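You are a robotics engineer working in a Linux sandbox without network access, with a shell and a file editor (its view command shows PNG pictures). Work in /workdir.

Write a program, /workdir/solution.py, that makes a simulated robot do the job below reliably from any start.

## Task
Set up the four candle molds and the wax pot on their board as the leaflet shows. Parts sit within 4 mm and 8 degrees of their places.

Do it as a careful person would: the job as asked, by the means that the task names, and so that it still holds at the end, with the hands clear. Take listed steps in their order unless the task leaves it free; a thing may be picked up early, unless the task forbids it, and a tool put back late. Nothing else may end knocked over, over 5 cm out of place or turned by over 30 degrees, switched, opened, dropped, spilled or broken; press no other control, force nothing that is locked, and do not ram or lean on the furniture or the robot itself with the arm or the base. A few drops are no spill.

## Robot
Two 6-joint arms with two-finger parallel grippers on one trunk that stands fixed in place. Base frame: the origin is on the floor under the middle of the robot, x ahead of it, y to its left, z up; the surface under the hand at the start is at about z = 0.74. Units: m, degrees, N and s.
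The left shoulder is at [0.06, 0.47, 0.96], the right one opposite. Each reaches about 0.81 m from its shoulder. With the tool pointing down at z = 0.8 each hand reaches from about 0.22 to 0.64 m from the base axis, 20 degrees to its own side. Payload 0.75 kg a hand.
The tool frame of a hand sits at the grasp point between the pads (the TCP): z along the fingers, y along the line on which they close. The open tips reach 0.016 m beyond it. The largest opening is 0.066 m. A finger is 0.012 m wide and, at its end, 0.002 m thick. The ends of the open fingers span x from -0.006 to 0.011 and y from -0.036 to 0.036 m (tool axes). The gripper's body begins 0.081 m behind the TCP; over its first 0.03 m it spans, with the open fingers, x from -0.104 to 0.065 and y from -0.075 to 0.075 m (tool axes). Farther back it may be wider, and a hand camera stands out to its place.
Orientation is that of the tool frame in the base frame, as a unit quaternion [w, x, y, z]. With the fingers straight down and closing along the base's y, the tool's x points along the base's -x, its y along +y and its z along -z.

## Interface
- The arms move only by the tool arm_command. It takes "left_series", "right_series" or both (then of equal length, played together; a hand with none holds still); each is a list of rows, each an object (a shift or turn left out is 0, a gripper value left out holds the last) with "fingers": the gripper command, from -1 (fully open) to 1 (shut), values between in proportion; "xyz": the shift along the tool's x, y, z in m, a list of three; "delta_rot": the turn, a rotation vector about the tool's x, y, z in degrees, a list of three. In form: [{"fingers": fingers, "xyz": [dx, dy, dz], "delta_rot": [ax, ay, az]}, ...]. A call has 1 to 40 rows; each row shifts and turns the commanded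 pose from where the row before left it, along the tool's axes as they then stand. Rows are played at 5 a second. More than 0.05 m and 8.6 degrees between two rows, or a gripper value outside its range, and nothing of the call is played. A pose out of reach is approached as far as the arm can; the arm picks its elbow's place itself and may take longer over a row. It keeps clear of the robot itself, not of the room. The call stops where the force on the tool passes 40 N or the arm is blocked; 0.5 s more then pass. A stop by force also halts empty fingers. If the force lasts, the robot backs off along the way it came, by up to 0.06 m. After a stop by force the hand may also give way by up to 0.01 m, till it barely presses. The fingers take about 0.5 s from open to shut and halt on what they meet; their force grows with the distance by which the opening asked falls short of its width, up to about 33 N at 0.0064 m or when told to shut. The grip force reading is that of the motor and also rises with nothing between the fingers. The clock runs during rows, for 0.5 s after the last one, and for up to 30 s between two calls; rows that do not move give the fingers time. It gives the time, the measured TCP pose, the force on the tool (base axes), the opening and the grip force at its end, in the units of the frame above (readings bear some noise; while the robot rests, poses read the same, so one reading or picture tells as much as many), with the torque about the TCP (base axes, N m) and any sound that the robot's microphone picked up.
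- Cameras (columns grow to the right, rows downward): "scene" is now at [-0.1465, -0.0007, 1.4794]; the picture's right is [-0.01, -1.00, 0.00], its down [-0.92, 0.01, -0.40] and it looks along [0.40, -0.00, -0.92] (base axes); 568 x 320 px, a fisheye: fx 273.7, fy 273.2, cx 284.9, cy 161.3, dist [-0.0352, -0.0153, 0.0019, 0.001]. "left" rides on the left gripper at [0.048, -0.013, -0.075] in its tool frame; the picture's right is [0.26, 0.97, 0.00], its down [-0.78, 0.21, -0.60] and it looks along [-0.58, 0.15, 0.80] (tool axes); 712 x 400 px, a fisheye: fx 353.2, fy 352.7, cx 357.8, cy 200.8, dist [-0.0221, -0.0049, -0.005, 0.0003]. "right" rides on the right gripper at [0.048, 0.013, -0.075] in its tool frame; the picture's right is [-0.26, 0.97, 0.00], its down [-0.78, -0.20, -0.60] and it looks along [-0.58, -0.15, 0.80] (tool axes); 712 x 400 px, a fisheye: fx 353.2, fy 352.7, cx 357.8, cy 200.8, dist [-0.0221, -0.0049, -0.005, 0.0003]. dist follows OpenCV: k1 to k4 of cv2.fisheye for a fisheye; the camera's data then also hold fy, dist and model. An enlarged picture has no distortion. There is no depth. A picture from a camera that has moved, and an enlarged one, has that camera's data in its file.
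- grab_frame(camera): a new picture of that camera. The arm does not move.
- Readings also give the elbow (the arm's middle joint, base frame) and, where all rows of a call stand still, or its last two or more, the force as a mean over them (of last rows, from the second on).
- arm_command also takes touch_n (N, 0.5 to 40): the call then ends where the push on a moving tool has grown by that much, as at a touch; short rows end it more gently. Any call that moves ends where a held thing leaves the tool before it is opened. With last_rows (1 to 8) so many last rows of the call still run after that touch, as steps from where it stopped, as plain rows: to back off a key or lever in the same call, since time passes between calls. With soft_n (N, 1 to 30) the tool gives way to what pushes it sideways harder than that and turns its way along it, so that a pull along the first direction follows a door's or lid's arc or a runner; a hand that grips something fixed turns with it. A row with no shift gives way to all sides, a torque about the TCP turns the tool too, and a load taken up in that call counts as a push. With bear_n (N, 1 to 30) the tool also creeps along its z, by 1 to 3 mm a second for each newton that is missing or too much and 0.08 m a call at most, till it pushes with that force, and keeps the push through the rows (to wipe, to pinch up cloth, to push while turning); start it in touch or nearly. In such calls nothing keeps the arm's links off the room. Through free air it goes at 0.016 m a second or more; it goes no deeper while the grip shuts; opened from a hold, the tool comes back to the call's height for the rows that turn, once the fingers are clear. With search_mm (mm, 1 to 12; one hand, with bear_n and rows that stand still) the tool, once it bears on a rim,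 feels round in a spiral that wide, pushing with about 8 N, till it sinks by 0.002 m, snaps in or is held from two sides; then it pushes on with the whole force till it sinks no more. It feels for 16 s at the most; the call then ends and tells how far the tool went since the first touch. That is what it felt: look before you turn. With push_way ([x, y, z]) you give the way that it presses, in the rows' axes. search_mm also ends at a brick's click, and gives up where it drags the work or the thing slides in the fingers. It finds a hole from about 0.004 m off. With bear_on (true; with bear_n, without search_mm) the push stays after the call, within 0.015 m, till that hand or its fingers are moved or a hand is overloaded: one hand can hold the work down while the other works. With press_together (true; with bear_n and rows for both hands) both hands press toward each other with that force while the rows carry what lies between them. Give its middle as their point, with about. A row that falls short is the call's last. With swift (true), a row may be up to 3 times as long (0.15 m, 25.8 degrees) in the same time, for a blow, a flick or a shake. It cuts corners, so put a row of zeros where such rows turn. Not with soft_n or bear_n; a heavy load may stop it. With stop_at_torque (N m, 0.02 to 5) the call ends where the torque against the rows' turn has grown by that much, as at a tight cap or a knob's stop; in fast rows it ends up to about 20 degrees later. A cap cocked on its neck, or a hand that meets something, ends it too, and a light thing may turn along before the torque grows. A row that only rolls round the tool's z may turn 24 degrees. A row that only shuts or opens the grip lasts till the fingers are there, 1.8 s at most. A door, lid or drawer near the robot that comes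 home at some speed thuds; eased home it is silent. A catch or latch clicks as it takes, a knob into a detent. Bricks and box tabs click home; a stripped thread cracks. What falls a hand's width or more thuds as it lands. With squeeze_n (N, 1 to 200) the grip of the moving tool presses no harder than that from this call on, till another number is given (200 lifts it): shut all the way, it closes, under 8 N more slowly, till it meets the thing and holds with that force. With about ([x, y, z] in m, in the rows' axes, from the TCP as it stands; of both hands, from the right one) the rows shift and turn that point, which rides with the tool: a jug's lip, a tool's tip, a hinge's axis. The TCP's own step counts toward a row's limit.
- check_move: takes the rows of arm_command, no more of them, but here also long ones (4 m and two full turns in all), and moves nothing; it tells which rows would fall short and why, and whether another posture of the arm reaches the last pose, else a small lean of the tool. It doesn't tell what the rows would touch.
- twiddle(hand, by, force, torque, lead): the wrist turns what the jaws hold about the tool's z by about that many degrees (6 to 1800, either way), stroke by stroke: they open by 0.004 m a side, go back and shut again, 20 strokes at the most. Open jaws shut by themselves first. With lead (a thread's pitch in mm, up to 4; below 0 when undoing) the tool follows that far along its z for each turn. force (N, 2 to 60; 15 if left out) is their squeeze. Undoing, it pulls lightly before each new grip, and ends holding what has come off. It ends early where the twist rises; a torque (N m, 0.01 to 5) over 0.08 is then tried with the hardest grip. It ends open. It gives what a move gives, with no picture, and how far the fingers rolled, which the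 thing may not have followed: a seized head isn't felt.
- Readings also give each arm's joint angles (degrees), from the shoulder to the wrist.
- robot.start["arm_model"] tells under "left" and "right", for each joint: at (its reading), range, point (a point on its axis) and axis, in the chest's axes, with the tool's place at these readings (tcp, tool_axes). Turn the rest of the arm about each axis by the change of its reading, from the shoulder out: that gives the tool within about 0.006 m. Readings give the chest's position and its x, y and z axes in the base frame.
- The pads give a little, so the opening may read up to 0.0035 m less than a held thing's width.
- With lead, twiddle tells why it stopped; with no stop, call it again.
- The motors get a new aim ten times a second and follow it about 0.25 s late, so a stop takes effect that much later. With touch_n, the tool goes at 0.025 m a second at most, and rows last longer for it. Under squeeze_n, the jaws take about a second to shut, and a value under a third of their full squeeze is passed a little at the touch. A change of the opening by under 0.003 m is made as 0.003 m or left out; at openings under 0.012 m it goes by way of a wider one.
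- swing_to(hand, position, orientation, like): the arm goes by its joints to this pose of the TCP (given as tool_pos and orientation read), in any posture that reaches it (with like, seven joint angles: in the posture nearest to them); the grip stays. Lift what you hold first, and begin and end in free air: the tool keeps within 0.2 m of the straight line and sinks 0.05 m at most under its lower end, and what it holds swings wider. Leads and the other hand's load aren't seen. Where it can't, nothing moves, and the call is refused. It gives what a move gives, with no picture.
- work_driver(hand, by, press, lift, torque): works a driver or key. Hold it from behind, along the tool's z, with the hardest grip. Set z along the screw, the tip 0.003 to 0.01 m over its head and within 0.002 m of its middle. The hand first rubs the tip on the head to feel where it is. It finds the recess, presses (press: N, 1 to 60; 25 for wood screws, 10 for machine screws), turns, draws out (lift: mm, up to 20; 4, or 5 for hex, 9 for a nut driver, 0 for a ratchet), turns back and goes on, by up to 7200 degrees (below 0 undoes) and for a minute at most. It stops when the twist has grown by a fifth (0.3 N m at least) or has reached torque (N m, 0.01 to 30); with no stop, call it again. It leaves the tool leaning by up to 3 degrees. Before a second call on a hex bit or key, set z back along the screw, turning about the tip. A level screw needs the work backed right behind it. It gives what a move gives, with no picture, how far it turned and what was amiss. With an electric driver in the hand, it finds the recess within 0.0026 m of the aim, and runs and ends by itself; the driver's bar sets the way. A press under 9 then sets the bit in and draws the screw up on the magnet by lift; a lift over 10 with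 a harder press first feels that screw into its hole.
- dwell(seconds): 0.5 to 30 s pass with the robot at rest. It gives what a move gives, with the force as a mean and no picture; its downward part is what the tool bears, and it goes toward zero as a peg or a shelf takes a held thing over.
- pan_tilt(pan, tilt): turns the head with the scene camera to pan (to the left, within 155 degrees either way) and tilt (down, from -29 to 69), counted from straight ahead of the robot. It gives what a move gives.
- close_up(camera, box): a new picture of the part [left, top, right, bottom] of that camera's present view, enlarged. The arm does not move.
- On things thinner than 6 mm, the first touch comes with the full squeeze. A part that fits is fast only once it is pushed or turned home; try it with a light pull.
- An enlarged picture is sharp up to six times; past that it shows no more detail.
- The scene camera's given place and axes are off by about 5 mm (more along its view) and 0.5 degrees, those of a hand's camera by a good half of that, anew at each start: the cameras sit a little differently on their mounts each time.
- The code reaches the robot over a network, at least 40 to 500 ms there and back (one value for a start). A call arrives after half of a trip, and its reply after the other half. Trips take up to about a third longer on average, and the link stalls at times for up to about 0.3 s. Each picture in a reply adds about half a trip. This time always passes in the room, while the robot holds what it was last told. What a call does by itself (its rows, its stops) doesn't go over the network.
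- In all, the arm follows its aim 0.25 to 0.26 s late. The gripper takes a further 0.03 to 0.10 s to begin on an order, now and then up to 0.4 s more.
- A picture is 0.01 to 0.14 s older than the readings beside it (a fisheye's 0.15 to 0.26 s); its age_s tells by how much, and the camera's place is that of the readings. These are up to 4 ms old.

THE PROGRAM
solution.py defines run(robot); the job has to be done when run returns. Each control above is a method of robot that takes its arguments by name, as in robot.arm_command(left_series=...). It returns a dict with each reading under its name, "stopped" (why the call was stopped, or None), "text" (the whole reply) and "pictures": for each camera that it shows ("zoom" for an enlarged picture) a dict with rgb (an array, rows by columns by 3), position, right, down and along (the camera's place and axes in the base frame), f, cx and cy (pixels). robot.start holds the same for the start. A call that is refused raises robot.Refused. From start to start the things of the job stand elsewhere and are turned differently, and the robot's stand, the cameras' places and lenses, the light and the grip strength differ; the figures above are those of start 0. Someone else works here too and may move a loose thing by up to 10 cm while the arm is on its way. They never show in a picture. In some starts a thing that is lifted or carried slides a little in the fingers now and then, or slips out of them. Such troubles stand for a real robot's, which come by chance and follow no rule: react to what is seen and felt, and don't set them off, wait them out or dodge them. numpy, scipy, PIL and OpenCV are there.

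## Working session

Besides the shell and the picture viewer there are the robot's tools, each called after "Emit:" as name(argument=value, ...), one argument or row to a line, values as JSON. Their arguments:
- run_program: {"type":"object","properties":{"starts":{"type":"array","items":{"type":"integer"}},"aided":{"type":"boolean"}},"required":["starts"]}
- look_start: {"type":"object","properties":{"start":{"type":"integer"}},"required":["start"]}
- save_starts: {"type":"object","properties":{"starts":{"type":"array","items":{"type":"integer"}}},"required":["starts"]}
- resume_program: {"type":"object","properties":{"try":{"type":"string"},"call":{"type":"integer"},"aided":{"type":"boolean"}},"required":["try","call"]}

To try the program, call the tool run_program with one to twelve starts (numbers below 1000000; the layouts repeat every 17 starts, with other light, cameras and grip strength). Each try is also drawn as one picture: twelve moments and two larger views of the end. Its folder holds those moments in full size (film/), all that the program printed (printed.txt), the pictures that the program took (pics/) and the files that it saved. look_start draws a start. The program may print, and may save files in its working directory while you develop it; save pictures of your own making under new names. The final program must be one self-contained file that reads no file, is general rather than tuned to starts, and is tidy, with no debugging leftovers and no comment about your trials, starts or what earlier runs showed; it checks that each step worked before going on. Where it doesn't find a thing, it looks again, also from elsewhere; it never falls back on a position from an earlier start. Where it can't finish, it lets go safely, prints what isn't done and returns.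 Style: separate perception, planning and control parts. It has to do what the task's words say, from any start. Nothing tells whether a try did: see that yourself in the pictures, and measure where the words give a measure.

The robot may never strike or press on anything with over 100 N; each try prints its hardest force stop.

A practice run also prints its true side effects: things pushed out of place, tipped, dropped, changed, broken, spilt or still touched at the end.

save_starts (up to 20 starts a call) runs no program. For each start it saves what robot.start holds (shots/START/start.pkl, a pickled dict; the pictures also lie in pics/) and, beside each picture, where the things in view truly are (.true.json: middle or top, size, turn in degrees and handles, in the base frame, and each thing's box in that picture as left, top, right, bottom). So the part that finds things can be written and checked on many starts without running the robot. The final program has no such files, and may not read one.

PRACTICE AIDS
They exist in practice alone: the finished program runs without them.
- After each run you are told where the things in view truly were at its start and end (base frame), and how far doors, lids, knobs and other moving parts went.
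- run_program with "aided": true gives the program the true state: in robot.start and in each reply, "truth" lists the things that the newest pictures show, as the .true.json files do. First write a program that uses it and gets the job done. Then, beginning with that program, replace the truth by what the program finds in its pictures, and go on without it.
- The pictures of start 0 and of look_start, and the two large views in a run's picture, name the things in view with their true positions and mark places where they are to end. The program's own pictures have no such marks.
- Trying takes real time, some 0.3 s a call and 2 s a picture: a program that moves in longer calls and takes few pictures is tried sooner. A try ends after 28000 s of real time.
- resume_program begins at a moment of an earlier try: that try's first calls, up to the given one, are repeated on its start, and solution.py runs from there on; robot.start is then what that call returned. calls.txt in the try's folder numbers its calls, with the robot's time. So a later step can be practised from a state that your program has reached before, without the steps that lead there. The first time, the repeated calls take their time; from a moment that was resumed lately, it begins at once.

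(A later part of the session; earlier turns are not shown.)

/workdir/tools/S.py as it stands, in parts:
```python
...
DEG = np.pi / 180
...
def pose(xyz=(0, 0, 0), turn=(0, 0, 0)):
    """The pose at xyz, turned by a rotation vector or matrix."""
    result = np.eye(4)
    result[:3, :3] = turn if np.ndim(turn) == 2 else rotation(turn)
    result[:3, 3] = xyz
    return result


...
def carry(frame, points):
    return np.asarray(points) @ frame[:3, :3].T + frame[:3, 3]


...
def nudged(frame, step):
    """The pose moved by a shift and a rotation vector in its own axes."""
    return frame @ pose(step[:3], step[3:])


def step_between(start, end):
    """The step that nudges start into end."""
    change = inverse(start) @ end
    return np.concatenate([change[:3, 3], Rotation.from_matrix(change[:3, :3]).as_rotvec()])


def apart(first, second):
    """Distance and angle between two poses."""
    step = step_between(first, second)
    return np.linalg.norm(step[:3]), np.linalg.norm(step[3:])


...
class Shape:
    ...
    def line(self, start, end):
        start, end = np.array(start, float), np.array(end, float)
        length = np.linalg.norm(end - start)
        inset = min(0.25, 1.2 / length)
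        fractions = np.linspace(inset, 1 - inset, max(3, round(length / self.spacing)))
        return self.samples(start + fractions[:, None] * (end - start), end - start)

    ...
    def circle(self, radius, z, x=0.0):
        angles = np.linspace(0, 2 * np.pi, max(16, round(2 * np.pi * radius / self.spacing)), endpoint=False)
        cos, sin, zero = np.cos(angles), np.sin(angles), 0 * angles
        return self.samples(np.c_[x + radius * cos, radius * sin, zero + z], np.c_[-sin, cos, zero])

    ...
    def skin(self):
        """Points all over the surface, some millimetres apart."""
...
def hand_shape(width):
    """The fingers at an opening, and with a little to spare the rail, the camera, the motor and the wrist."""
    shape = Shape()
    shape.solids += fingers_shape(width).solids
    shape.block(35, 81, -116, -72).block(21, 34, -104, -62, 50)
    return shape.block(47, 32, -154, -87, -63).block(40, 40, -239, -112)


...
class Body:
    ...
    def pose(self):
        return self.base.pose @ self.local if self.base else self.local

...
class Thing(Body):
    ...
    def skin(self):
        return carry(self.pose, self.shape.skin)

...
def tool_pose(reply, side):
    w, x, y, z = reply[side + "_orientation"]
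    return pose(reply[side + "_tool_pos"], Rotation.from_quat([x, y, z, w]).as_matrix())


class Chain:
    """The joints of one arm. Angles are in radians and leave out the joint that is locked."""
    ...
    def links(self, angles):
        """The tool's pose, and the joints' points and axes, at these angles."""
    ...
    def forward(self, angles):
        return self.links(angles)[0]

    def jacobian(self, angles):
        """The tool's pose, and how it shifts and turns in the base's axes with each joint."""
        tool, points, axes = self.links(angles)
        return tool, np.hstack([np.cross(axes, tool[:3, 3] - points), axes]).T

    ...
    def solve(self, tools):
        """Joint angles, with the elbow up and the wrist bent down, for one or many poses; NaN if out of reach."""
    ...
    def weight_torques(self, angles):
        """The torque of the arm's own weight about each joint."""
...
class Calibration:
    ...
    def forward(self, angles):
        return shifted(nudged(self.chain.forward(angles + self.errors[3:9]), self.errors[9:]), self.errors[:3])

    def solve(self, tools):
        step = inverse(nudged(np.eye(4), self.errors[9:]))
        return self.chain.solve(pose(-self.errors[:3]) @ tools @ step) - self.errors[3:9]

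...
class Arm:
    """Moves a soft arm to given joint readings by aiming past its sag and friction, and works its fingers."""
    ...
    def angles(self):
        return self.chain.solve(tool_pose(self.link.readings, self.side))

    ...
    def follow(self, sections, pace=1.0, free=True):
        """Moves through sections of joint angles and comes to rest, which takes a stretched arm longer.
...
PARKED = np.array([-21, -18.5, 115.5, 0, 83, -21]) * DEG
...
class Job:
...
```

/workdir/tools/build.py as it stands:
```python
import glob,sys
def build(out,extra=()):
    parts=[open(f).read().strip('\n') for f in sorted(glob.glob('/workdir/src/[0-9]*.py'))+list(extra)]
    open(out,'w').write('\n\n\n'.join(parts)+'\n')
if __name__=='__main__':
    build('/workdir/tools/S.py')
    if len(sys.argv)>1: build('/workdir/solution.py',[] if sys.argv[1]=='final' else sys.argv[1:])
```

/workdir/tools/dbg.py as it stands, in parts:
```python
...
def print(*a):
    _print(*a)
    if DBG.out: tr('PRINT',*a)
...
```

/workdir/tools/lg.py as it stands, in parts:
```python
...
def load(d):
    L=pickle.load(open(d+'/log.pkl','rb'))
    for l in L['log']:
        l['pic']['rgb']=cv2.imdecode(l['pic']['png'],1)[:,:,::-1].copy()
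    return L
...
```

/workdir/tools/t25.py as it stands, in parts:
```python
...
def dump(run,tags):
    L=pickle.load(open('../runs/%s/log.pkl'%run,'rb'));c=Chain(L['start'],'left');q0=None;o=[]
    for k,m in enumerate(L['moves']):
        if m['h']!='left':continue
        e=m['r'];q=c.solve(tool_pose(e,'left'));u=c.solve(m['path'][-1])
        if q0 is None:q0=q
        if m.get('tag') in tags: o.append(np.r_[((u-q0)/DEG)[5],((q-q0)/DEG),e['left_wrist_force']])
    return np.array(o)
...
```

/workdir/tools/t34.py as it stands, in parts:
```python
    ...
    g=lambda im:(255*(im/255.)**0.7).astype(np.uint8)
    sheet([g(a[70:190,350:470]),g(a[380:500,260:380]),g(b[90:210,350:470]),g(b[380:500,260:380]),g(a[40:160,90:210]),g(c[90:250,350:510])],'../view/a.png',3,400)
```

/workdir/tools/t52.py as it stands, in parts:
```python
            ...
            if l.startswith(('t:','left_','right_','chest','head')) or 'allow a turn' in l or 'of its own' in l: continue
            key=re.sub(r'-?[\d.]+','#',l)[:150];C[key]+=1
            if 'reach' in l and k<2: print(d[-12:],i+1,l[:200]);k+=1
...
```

View /workdir/view/a.png

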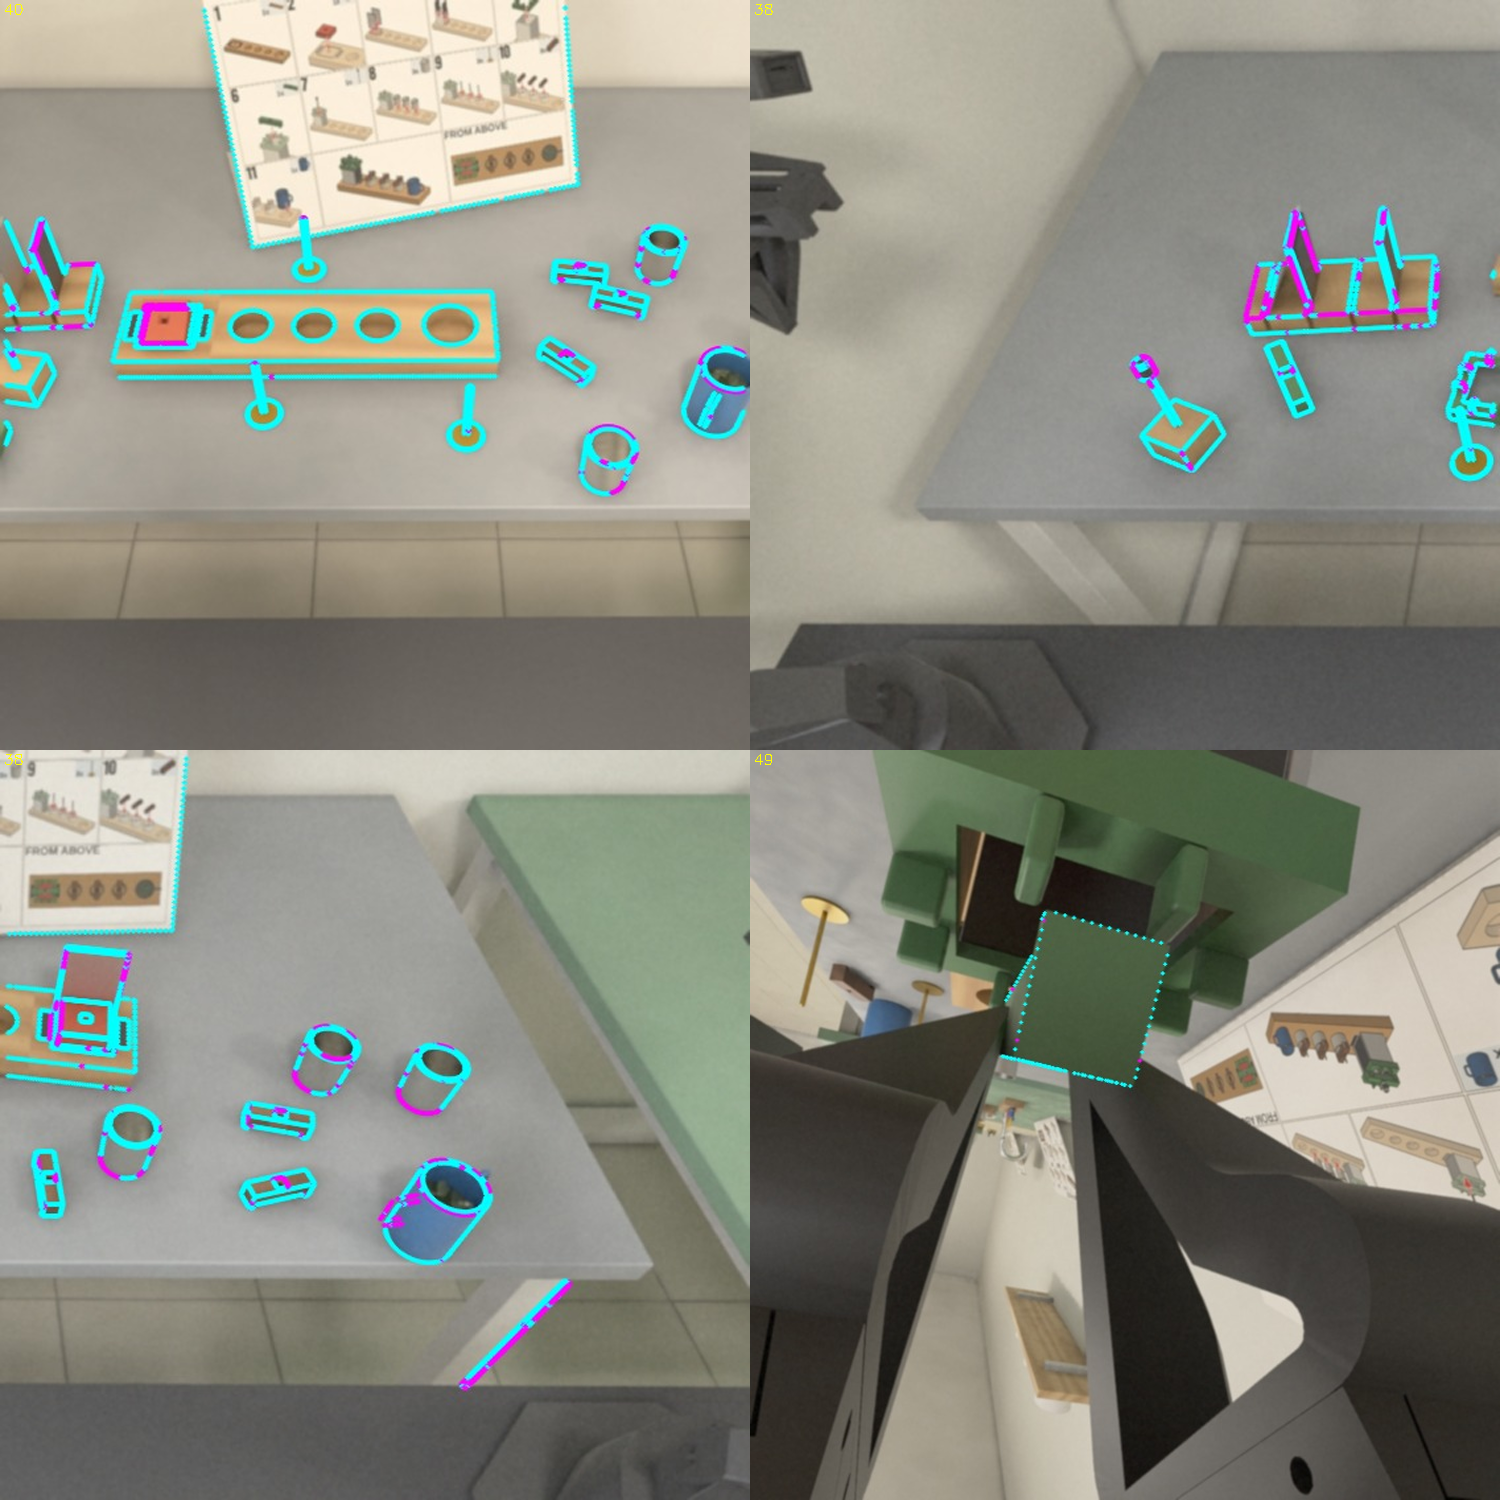

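```bash
cd /workdir/tools; cat > x2.py <<'EOF'
import pickle
def run(robot):
    J=Job(robot);rng=np.random.default_rng(0);out=[]
    for arm in J.arms: arm.follow([np.linspace(arm.angles(),PARKED,30)[1:]])
    for arm,N in zip(J.arms,(1800,500)):
        home=np.array([45,20,95,0,65,20])*DEG
        arm.follow([np.linspace(arm.angles(),home,30)[1:]])
        k=0
        while k<N:
            q=rng.uniform([30,-40,21,-130,25,-165],[110,69,160,130,120,165])*DEG
            if k%6==5: q=rng.uniform([-60,-60,90,-130,25,-165],[60,69,160,130,120,165])*DEG
            T=arm.chain.forward(q)
            if not(0.745<T[2,3]<1.15 and T[0,3]>0.17 and T[2,2]<0.4): continue
            if k%6!=5 and arm.chain.links(q)[1][4][0]>0.36: continue
            st=step_between(arm.aim,T);k+=1
            try: r=robot.check_move(**{arm.side+'_series':[{'xyz':st[:3].round(4).tolist(),'delta_rot':(st[3:]/DEG).round(2).tolist()}]})
            except robot.Refused as e: print('refused',e);continue
            t=[l for l in r['text'].split('\n') if not l.startswith(('t:','left_','right_','chest','head'))]
            out.append((arm.side,q,T,' | '.join(t)))
            if k<5: print((q/DEG).round(),out[-1][-1][:300])
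        arm.follow([np.linspace(arm.angles(),PARKED,30)[1:]])
    pickle.dump((out,{k:v for k,v in robot.start.items() if k!='pictures'}),open('probe.pkl','wb'))
EOF
python3 build.py x2.py
```

```text
(no output)
```

Emit:
run_program(
  starts=[36],
)

```text
start 36: the program ran to its end; ended at 209 s after 2308 calls; force stops 0; side effects: none; picture: runs/028_start36/film.png
truly, at the start (base frame, m): mold board middle [0.44, 0.1, 0.757], turned -90.0 degrees; floor seal middle [0.345, 0.08, 0.748], turned 91.0 degrees; side panel middle [0.498, 0.536, 0.794], turned 7.0 degrees; side panel middle [0.503, 0.494, 0.794], turned 7.0 degrees; side panel middle [0.508, 0.452, 0.794], turned 7.0 degrees; side panel middle [0.513, 0.411, 0.794], turned 7.0 degrees; clamp collar middle [0.337, 0.298, 0.752], turned -88.0 degrees; long bridge middle [0.547, 0.286, 0.749], turned -55.0 degrees; long wick pin middle [0.343, 0.406, 0.801], turned -71.0 degrees; votive mold middle [0.447, -0.142, 0.765], turned -102.0 degrees; short wick pin middle [0.268, -0.014, 0.78], turned 155.0 degrees; wick bar middle [0.359, -0.287, 0.749], turned 53.0 degrees; votive mold middle [0.329, -0.395, 0.765], turned -23.0 degrees; short wick pin middle [0.326, 0.211, 0.78], turned -177.0 degrees; wick bar middle [0.298, -0.143, 0.749], turned 66.0 degrees; votive mold middle [0.343, -0.03, 0.765], turned -77.0 degrees
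truly, at the end (base frame, m): mold board middle [0.44, 0.1, 0.757], turned -90.0 degrees; floor seal middle [0.345, 0.08, 0.748], turned 91.0 degrees; side panel middle [0.498, 0.536, 0.794], turned 7.0 degrees; side panel middle [0.503, 0.494, 0.794], turned 7.0 degrees; side panel middle [0.508, 0.452, 0.794], turned 7.0 degrees; side panel middle [0.513, 0.411, 0.794], turned 7.0 degrees; clamp collar middle [0.337, 0.298, 0.752], turned -88.0 degrees; long bridge middle [0.547, 0.286, 0.749], turned -55.0 degrees; long wick pin middle [0.343, 0.406, 0.801], turned -71.0 degrees; votive mold middle [0.447, -0.142, 0.765], turned -102.0 degrees; short wick pin middle [0.268, -0.014, 0.78], turned 155.0 degrees; wick bar middle [0.359, -0.287, 0.749], turned 53.0 degrees; votive mold middle [0.329, -0.395, 0.765], turned -23.0 degrees; short wick pin middle [0.326, 0.211, 0.78], turned -177.0 degrees; wick bar middle [0.298, -0.143, 0.749], turned 66.0 degrees; votive mold middle [0.343, -0.03, 0.765], turned -77.0 degrees
[  37.   51.  130.  -68.  108. -146.] left hand would fall short: row 1 (row 1: joint 6 at its end (1 is at the shoulder); short by 0.097 m and 43.0 degrees; another posture of the arm reaches the last pose)
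[  91.   16.  150. -113.  105. -143.] left hand would fall short: row 1 (row 1: joint 6 at its end (1 is at the shoulder); short by 0.068 m and 48.0 degrees; another posture of the arm reaches the last pose)
[ 63.  59.  27.  84.  64. 109.] every row is in reach
[  76.   26.  155. -111.   72.   81.] left hand would fall short: row 1 (row 1: the arm would meet the robot's body; short by 0.012 m and 9.0 degrees; no clear posture reaches the last pose from here; it does with the tool turned by [5.0, 29.0, 5.0] degrees about the base axes)
[  87.    9.  129. -102.  103.   43.] every row is in reach
[ 72.  60.  70. -53.  81. 114.] every row is in reach
[ 71.  69.  26. -13. 111. -29.] every row is in reach
[ 31.  24. 131. 109. 101.  -1.] every row is in reach
```

```bash
cd /workdir/tools; export OMP_NUM_THREADS=1; cat > t53.py <<'EOF'
from S import *
import pickle,re,collections
np.set_printoptions(precision=3,suppress=True,linewidth=200)
out,start=pickle.load(open('../runs/028_start36/probe.pkl','rb'))
C=collections.Counter(re.sub(r'-?[\d.]+','#',o[3]).replace('right','left')[:200] for o in out)
for k,v in C.most_common(12): print(v,k)
ch={s:Chain(start,s) for s in('left','right')}
rows=[]
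for s,q,T,t in out:
    lab=0 if 'every row' in t else 1 if "robot's body" in t and 'no clear posture' in t else -1
    tool,P,A=ch[s].links(q)
    rows.append((lab,s,q,tool,P))
pickle.dump(rows,open('/tmp/rows.pkl','wb'))
import cv2
im=np.full((900,1400,3),255,np.uint8)
for lab,s,q,T,P in rows:
    if lab<0: continue
    for k,p in enumerate((P[4],T[:3,3])):
        y=p[1]*(1 if s=='left' else -1)
        cv2.circle(im,(int(k*700+420-y*650),int(700-p[0]*1200)),3,(0,0,255) if lab else (0,160,0),-1)
for k in(0,1):
    for x in np.arange(-0.1,0.51,0.1): cv2.line(im,(k*700,int(700-x*1200)),(k*700+690,int(700-x*1200)),(0,0,0) if abs(x)<1e-6 else (200,200,200))
    for y in np.arange(-0.4,0.61,0.1): cv2.line(im,(int(k*700+420-y*650),0),(int(k*700+420-y*650),900),(0,0,0) if abs(y)<1e-6 else (200,200,200))
cv2.imwrite('../view/a.png',im)
EOF
python3 t53.py
```

```text
1633 every row is in reach
295 left hand would fall short: row # (row #: joint # at its end (# is at the shoulder); short by # m and # degrees; another posture of the arm reaches the last pose)
150 left hand would fall short: row # (row #: the arm would meet the robot's body; short by # m and # degrees; no clear posture reaches the last pose from here)
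117 left hand would fall short: row # (row #: the arm would meet the robot's body; short by # m and # degrees; no clear posture reaches the last pose from here; it does with the tool turned by [#, #, #] d
38 left hand would fall short: row # (row #: joint # at its end (# is at the shoulder); short by # m and # degrees; no clear posture reaches the last pose from here)
36 left hand would fall short: row # (row #: joint # at its end (# is at the shoulder); short by # m and # degrees; no clear posture reaches the last pose from here; it does with the tool turned by [#, #
20 left hand would fall short: row # (row #: the arm can't take that pose from this posture; short by # m and # degrees; another posture of the arm reaches the last pose)
4 left hand would fall short: row # (row #: the arm can't take that pose from this posture; short by # m and # degrees; no clear posture reaches the last pose from here)
3 left hand would fall short: row # (row #: the arm can't take that pose from this posture; short by # m and # degrees; no clear posture reaches the last pose from here; it does with the tool turned by 
3 left hand would fall short: row # (row #: the arm would meet the robot's body; short by # m and # degrees; another posture of the arm reaches the last pose)
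1 left hand would fall short: row # (row #: the arm is stretched; short by # m and # degrees; another posture of the arm reaches the last pose)
```

View /workdir/view/a.png

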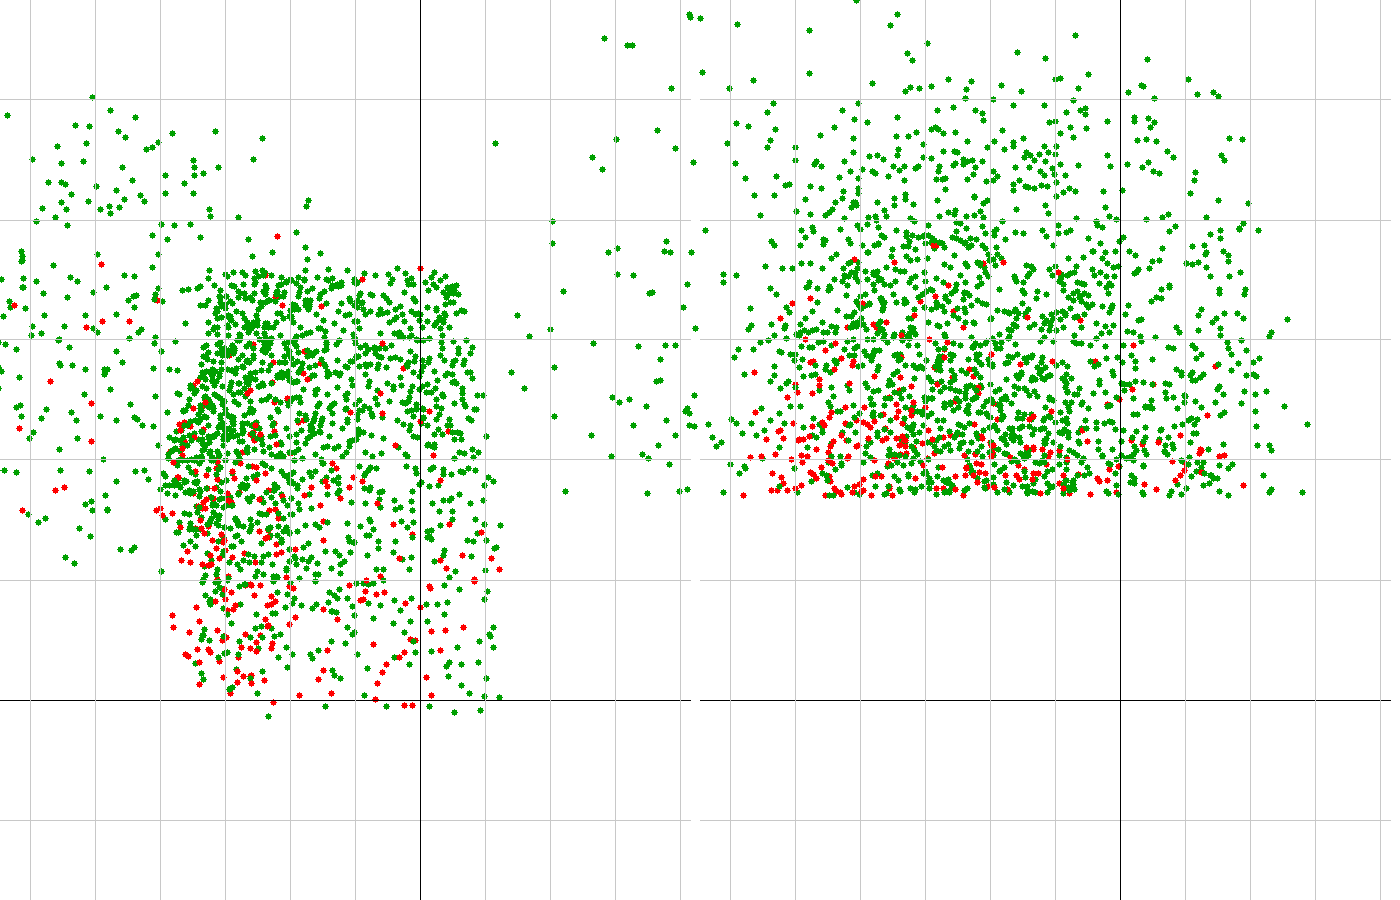

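```bash
cd /workdir/tools; export OMP_NUM_THREADS=1; cat > t54.py <<'EOF'
from S import *
import pickle
np.set_printoptions(precision=3,suppress=True,linewidth=200)
rows=[r for r in pickle.load(open('/tmp/rows.pkl','rb')) if r[0]>=0]
lab=np.array([r[0] for r in rows]);Q=np.array([r[2] for r in rows])/DEG;T=np.array([r[3] for r in rows]);P=np.array([r[4] for r in rows]);sg=np.array([1 if r[1]=='left' else -1 for r in rows])
def boxd(p,X,Z):
    dx,dz=p[...,0]-X,p[...,2]-Z
    return np.where((dx>0)&(dz>0),np.hypot(dx,dz),np.maximum(dx,dz))
H=hand_shape(0.066);sk=H.skin[::5]
pts={'hand':np.einsum('nij,kj->nki',T[:,:3,:3],sk)+T[:,None,:3,3],
 'axis':T[:,None,:3,3]-T[:,None,:3,2]*np.linspace(0,0.25,11)[None,:,None],
 'axis2':T[:,None,:3,3]-T[:,None,:3,2]*np.linspace(0.08,0.25,11)[None,:,None]}
far=(T[:,1,3]*sg<0.22)&(P[:,4,1]*sg<0.25)
print(far.sum(),lab[far].sum())
for k,p in pts.items():
    res=[]
    for X in np.arange(0.08,0.24,0.01):
        for Z in np.arange(0.8,0.98,0.01):
            d=boxd(p[far],X,Z).min(axis=1);o=np.argsort(d);l=lab[far][o]
            err=np.cumsum(1-l)+(l.sum()-np.cumsum(l));i=err.argmin();res.append((err[i],round(X,2),round(Z,2),round(d[o][i],3)))
    print(k,[tuple(map(float,r)) for r in sorted(res)[:5]])
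X,Z=[float(x) for x in sys.argv[1:3]] if 0 else (0.15,0.89)
d=boxd(pts['hand'],X,Z).min(axis=1)
for i in np.flatnonzero((lab==1)&(d>0.03))[:45]: print(Q[i].round(),T[i,:3,3]*(1,sg[i],1),P[i,4]*(1,sg[i],1),d[i].round(3))
EOF
python3 t54.py
```

```text
748 81
hand [(11.0, 0.15, 0.8, 0.026), (11.0, 0.16, 0.81, 0.014), (11.0, 0.17, 0.81, 0.019), (11.0, 0.17, 0.82, 0.009), (11.0, 0.18, 0.82, 0.005)]
axis [(18.0, 0.13, 0.8, 0.091), (19.0, 0.11, 0.8, 0.098), (19.0, 0.12, 0.8, 0.09), (19.0, 0.12, 0.81, 0.088), (19.0, 0.13, 0.81, 0.082)]
axis2 [(22.0, 0.16, 0.8, 0.104), (23.0, 0.17, 0.8, 0.1), (23.0, 0.17, 0.81, 0.093), (23.0, 0.17, 0.82, 0.08), (23.0, 0.17, 0.84, 0.064)]
[ 53.  54.  84.  16. 108. -27.] [0.203 0.198 0.788] [0.351 0.089 0.867] 0.03
```

```bash
cd /workdir/tools; export OMP_NUM_THREADS=1; cat >> t54.py <<'EOF'
print('----')
C=np.einsum('nij,kj->nki',T[:,:3,:3],H.corners)+T[:,None,:3,3]
for X,Z in((0.18,0.82),(0.17,0.82),(0.18,0.84),(0.19,0.84)):
  for nm,p in(('skin',pts['hand']),('corners',C)):
    d=boxd(p,X,Z).min(axis=1);print(X,Z,nm,[(t,int(((d>t)&(lab==1)).sum()),int(((d<=t)&(lab==0)).sum())) for t in(0.01,0.02,0.03,0.04,0.05)])
d=boxd(pts['hand'],0.18,0.82).min(axis=1)
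for i in np.flatnonzero((lab==1)&(d>0.012))[:60]: print(Q[i].round(),T[i,:3,3]*(1,sg[i],1),P[i,4]*(1,sg[i],1),d[i].round(3))
out,start=pickle.load(open('../runs/028_start36/probe.pkl','rb'));ch=Chain(start,'left')
t=ch.forward(np.array([77.5, 59.1, 47.8, -27.8, 56.5, -115.0])*DEG);print(boxd(carry(t,sk),0.18,0.82).min(),ch.hand,ch.forearm,ch.upper_arm,ch.shoulder)
EOF
python3 t54.py | sed -n '/----/,$p'
```

```text
----
0.18 0.82 skin [(0.01, 17, 51), (0.02, 12, 93), (0.03, 9, 131), (0.04, 7, 185), (0.05, 4, 232)]
0.18 0.82 corners [(0.01, 15, 56), (0.02, 8, 98), (0.03, 7, 152), (0.04, 5, 199), (0.05, 3, 244)]
0.17 0.82 skin [(0.01, 23, 30), (0.02, 14, 66), (0.03, 10, 107), (0.04, 7, 158), (0.05, 4, 207)]
0.17 0.82 corners [(0.01, 20, 35), (0.02, 9, 72), (0.03, 7, 123), (0.04, 5, 177), (0.05, 4, 221)]
0.18 0.84 skin [(0.01, 11, 95), (0.02, 7, 150), (0.03, 4, 199), (0.04, 2, 243), (0.05, 0, 300)]
0.18 0.84 corners [(0.01, 7, 106), (0.02, 5, 161), (0.03, 4, 216), (0.04, 2, 254), (0.05, 0, 318)]
0.19 0.84 skin [(0.01, 10, 122), (0.02, 7, 174), (0.03, 4, 223), (0.04, 2, 271), (0.05, 0, 332)]
0.19 0.84 corners [(0.01, 7, 136), (0.02, 5, 190), (0.03, 3, 233), (0.04, 2, 280), (0.05, 0, 349)]
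[  32.    2.  152.  -35.   67. -142.] [0.2   0.505 0.853] [0.23  0.362 0.99 ] 0.016
[ 31.  18. 130.  45.  69.  42.] [0.194 0.237 0.844] [0.324 0.311 0.975] 0.025
[ 35.  10. 155. -62.  91. -71.] [0.239 0.56  0.936] [0.215 0.363 0.955] 0.042
[ 52. -11. 149. -12.  39. 125.] [0.211 0.318 0.844] [0.184 0.311 1.042] 0.026
[ 48.  10. 155. -40. 105. 146.] [0.175 0.527 0.968] [0.187 0.328 0.956] 0.066
[101.  13. 150. -76.  92. -33.] [0.219 0.272 0.942] [0.019 0.262 0.95 ] 0.013
[ 56. -24. 157. -15.  44.  92.] [0.178 0.355 0.856] [0.143 0.345 1.052] 0.022
[ 76.  -2. 160. -48.  74. 113.] [0.215 0.44  0.884] [0.1   0.312 0.985] 0.032
[101.   3. 154. -41.  98.  25.] [0.18  0.401 0.949] [0.023 0.281 0.981] 0.042
[ 66.   1. 156. -36.  96. -77.] [0.179 0.491 0.939] [0.133 0.301 0.984] 0.056
[ 65. -13. 153. -35.  79. 159.] [0.197 0.443 0.903] [0.138 0.305 1.034] 0.067
[ 42.  33. 115.  67.  84. -94.] [0.172 0.122 0.864] [0.335 0.222 0.922] 0.018
[ -4.  26. 131.  15. 110. -69.] [0.173 0.43  0.921] [0.363 0.491 0.93 ] 0.053
[  34.   -1.  159.  -54.   83. -125.] [0.202 0.568 0.917] [0.198 0.379 0.981] 0.044
[ 32.  -8. 152.  35.  39. -57.] [0.195 0.302 0.837] [0.225 0.368 1.023] 0.035
0.003092347923321137 0.19971725540648036 0.2999590532504431 [0.06 0.3 ] [0.06 0.47 0.96]
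```

```bash
cd /workdir/tools; export OMP_NUM_THREADS=1; cat > t55.py <<'EOF'
from S import *
import pickle,glob
np.set_printoptions(precision=3,suppress=True,linewidth=200)
out,start=pickle.load(open('../runs/028_start36/probe.pkl','rb'))
class L0: pass
moves=[]
for d in sorted(glob.glob('../runs/02[357]_*')):
    L=pickle.load(open(d+'/calls.pkl','rb'));ch={s:Chain(start,s) for s in('left','right')};aim={};q={}
    for i,(n,a,e) in enumerate(L):
        if n=='swing_to':
            w,x,y,z=a['orientation'];aim[a['hand']]=pose(a['position'],Rotation.from_quat([x,y,z,w]).as_matrix())
        if n=='arm_command':
            s=list(a)[0][:-7];rows=a[s+'_series']
            if e['stopped'] or 'out of reach' in e['text']: aim[s]=None
            if aim.get(s) is not None and 'xyz' in rows[0]:
                A=[]
                for r in rows: aim[s]=nudged(aim[s],np.r_[r['xyz'],np.array(r['delta_rot'])*DEG]);A.append(aim[s])
                k=len(A)-1
                while k>0 and apart(A[k],A[k-1])[0]<1.5e-4 and apart(A[k],A[k-1])[1]<2e-4 and k>len(A)-5: k-=1
                u=ch[s].solve(A[-1]);lead=ch[s].solve(A[k-1])-u if k else u*0
                qq=ch[s].solve(tool_pose(e,s));tau=ch[s].weight_torques(qq)
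                moves.append(dict(run=d,i=i,s=s,q=qq,q0=q.get(s,qq),tgt=u+Arm.SOFTNESS*tau,lead=lead,n=len(rows),F=e[s+'_wrist_force'],w=e[s+'_width'],g=e[s+'_gripper_force'],J=ch[s].jacobian(qq)[1]))
        for s in ch:
            if s+'_tool_pos' in e: q[s]=ch[s].solve(tool_pose(e,s))
pickle.dump(moves,open('/tmp/moves.pkl','wb'));print(len(moves))
pairs=[]
for a,b in zip(moves,moves[1:]):
    if a['run']==b['run'] and a['s']==b['s']:
        da,db=[m['J'][:3]@(m['q']-m['q0']) for m in(a,b)]
        if -0.03<da[2]<-0.005 and -0.03<db[2]<-0.005 and abs(b['F'][2])<4 and abs(a['F'][2])<4: pairs.append((a,b))
print(len(pairs))
for j in range(6):
    X=np.array([[(m['q']-m['tgt'])[j]/DEG*np.sign(m['q']-m['q0'])[j] for m in p] for p in pairs if min(abs(m['q']-m['q0'])[j] for m in p)>0.15*DEG and np.prod([(m['q']-m['q0'])[j] for m in p])>0])
    if len(X)>5: print(j,len(X),'mean',X.mean(axis=0),'sd',X.std(axis=0),'corr %.2f'%np.corrcoef(X.T)[0,1],'sd diff %.3f'%np.std(X[:,1]-X[:,0]))
for m in moves:
    if m['run'].endswith('49') and 209<=m['i']<=224: print(m['i']+1,'dq',((m['q']-m['q0'])/DEG).round(2),'lead',(m['lead']/DEG).round(2),'res',((m['q']-m['tgt'])/DEG).round(2),m['F'])
EOF
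python3 t55.py
```

```text
3751
637
0 60 mean [-0.011 -0.005] sd [0.077 0.077] corr 0.30 sd diff 0.091
1 493 mean [0.028 0.052] sd [0.162 0.184] corr 0.32 sd diff 0.203
2 538 mean [0.022 0.049] sd [0.286 0.309] corr 0.32 sd diff 0.348
3 86 mean [-0.02   0.008] sd [0.127 0.129] corr 0.40 sd diff 0.140
4 613 mean [-0.029 -0.027] sd [0.238 0.25 ] corr 0.20 sd diff 0.310
5 153 mean [0.002 0.055] sd [0.175 0.185] corr 0.21 sd diff 0.227
210 dq [ -4.09  -5.59  26.93  36.48  -2.4  -70.68] lead [-0.12  0.83  0.37  0.17 -0.19 -0.19] res [ 0.02  0.05 -0.26 -0.17  0.37  0.04] [-3.4, -0.4, -2.1]
212 dq [ 0.12  1.27  0.24  0.54 -1.26 -1.1 ] lead [ 0.12  0.84  0.38  0.17 -0.2  -0.2 ] res [ 0.08  0.18 -0.38 -0.22  0.12  0.29] [3.6, -0.4, -1.3]
214 dq [-0.03 -0.04  0.09  0.13 -0.02 -0.21] lead [-0.11 -0.85  0.38  0.17 -0.2  -0.21] res [ 0.08  0.13 -0.27 -0.11  0.11  0.09] [-1.6, 0.9, -0.9]
215 dq [ 0.04 -0.17  0.33  0.01 -0.22 -0.13] lead [-0.12 -0.85  0.36  0.   -0.19 -0.  ] res [ 0.12 -0.04  0.05 -0.09 -0.11 -0.04] [-1.6, -0.4, -0.9]
216 dq [-0.02  0.16 -0.17 -0.1   0.18  0.01] lead [-0.12  0.86 -0.38  0.01  0.2  -0.  ] res [ 0.1   0.13 -0.14 -0.19  0.08 -0.03] [3.6, 0.7, -1.0]
217 dq [-0.   -0.04  0.03  0.02 -0.05  0.15] lead [-0.12 -0.85  0.35  0.16 -0.19  0.01] res [ 0.11  0.09 -0.11 -0.19  0.03  0.12] [-1.0, 0.7, -1.1]
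218 dq [-0.2   0.37  0.08  0.88 -0.43 -1.1 ] lead [-0.12  0.85  0.35  0.16 -0.19 -0.18] res [-0.07 -0.3  -0.39  0.3   0.32 -0.02] [0.9, -0.3, 2.4]
219 dq [ 0.01  0.44 -0.1   1.21 -0.4  -1.19] lead [ 0.12  0.86  0.35  0.17 -0.2  -0.21] res [-0.06 -0.88 -0.86  1.02  0.78 -0.03] [-1.7, 1.5, 10.4]
220 dq [ 0.27 -0.8   0.14 -2.22  1.02  2.46] lead [ 0.12 -0.86  0.01 -0.16  0.19  0.21] res [ 0.21  0.19  0.07 -0.27  0.13  0.18] [2.3, -0.3, -1.6]
222 dq [-1.57  0.8   0.83  5.08  1.48 -4.57] lead [-0.12  0.86  0.33  0.16  0.21 -0.18] res [-0.01 -0.08  0.09  0.09  0.09 -0.29] [0.7, 0.0, -1.5]
223 dq [ 0.02 -0.01 -0.06 -0.21  0.    0.43] lead [ 0.11  0.86 -0.36 -0.18 -0.19  0.21] res [ 0.01 -0.1   0.04 -0.1   0.1   0.11] [-1.1, 0.4, -0.4]
224 dq [-0.13  0.45  0.15  0.71 -0.7  -1.  ] lead [-0.01  0.86  0.32  0.16 -0.18 -0.19] res [-0.12 -0.36 -0.06  0.3  -0.06 -0.04] [3.2, 0.8, 3.0]
225 dq [ 0.21  0.56  0.43  1.06 -0.8  -1.46] lead [ 0.11  0.86  0.33  0.16 -0.19 -0.2 ] res [ 0.09 -0.99  0.03  0.83 -0.   -0.12] [-3.7, 0.4, 7.4]
```

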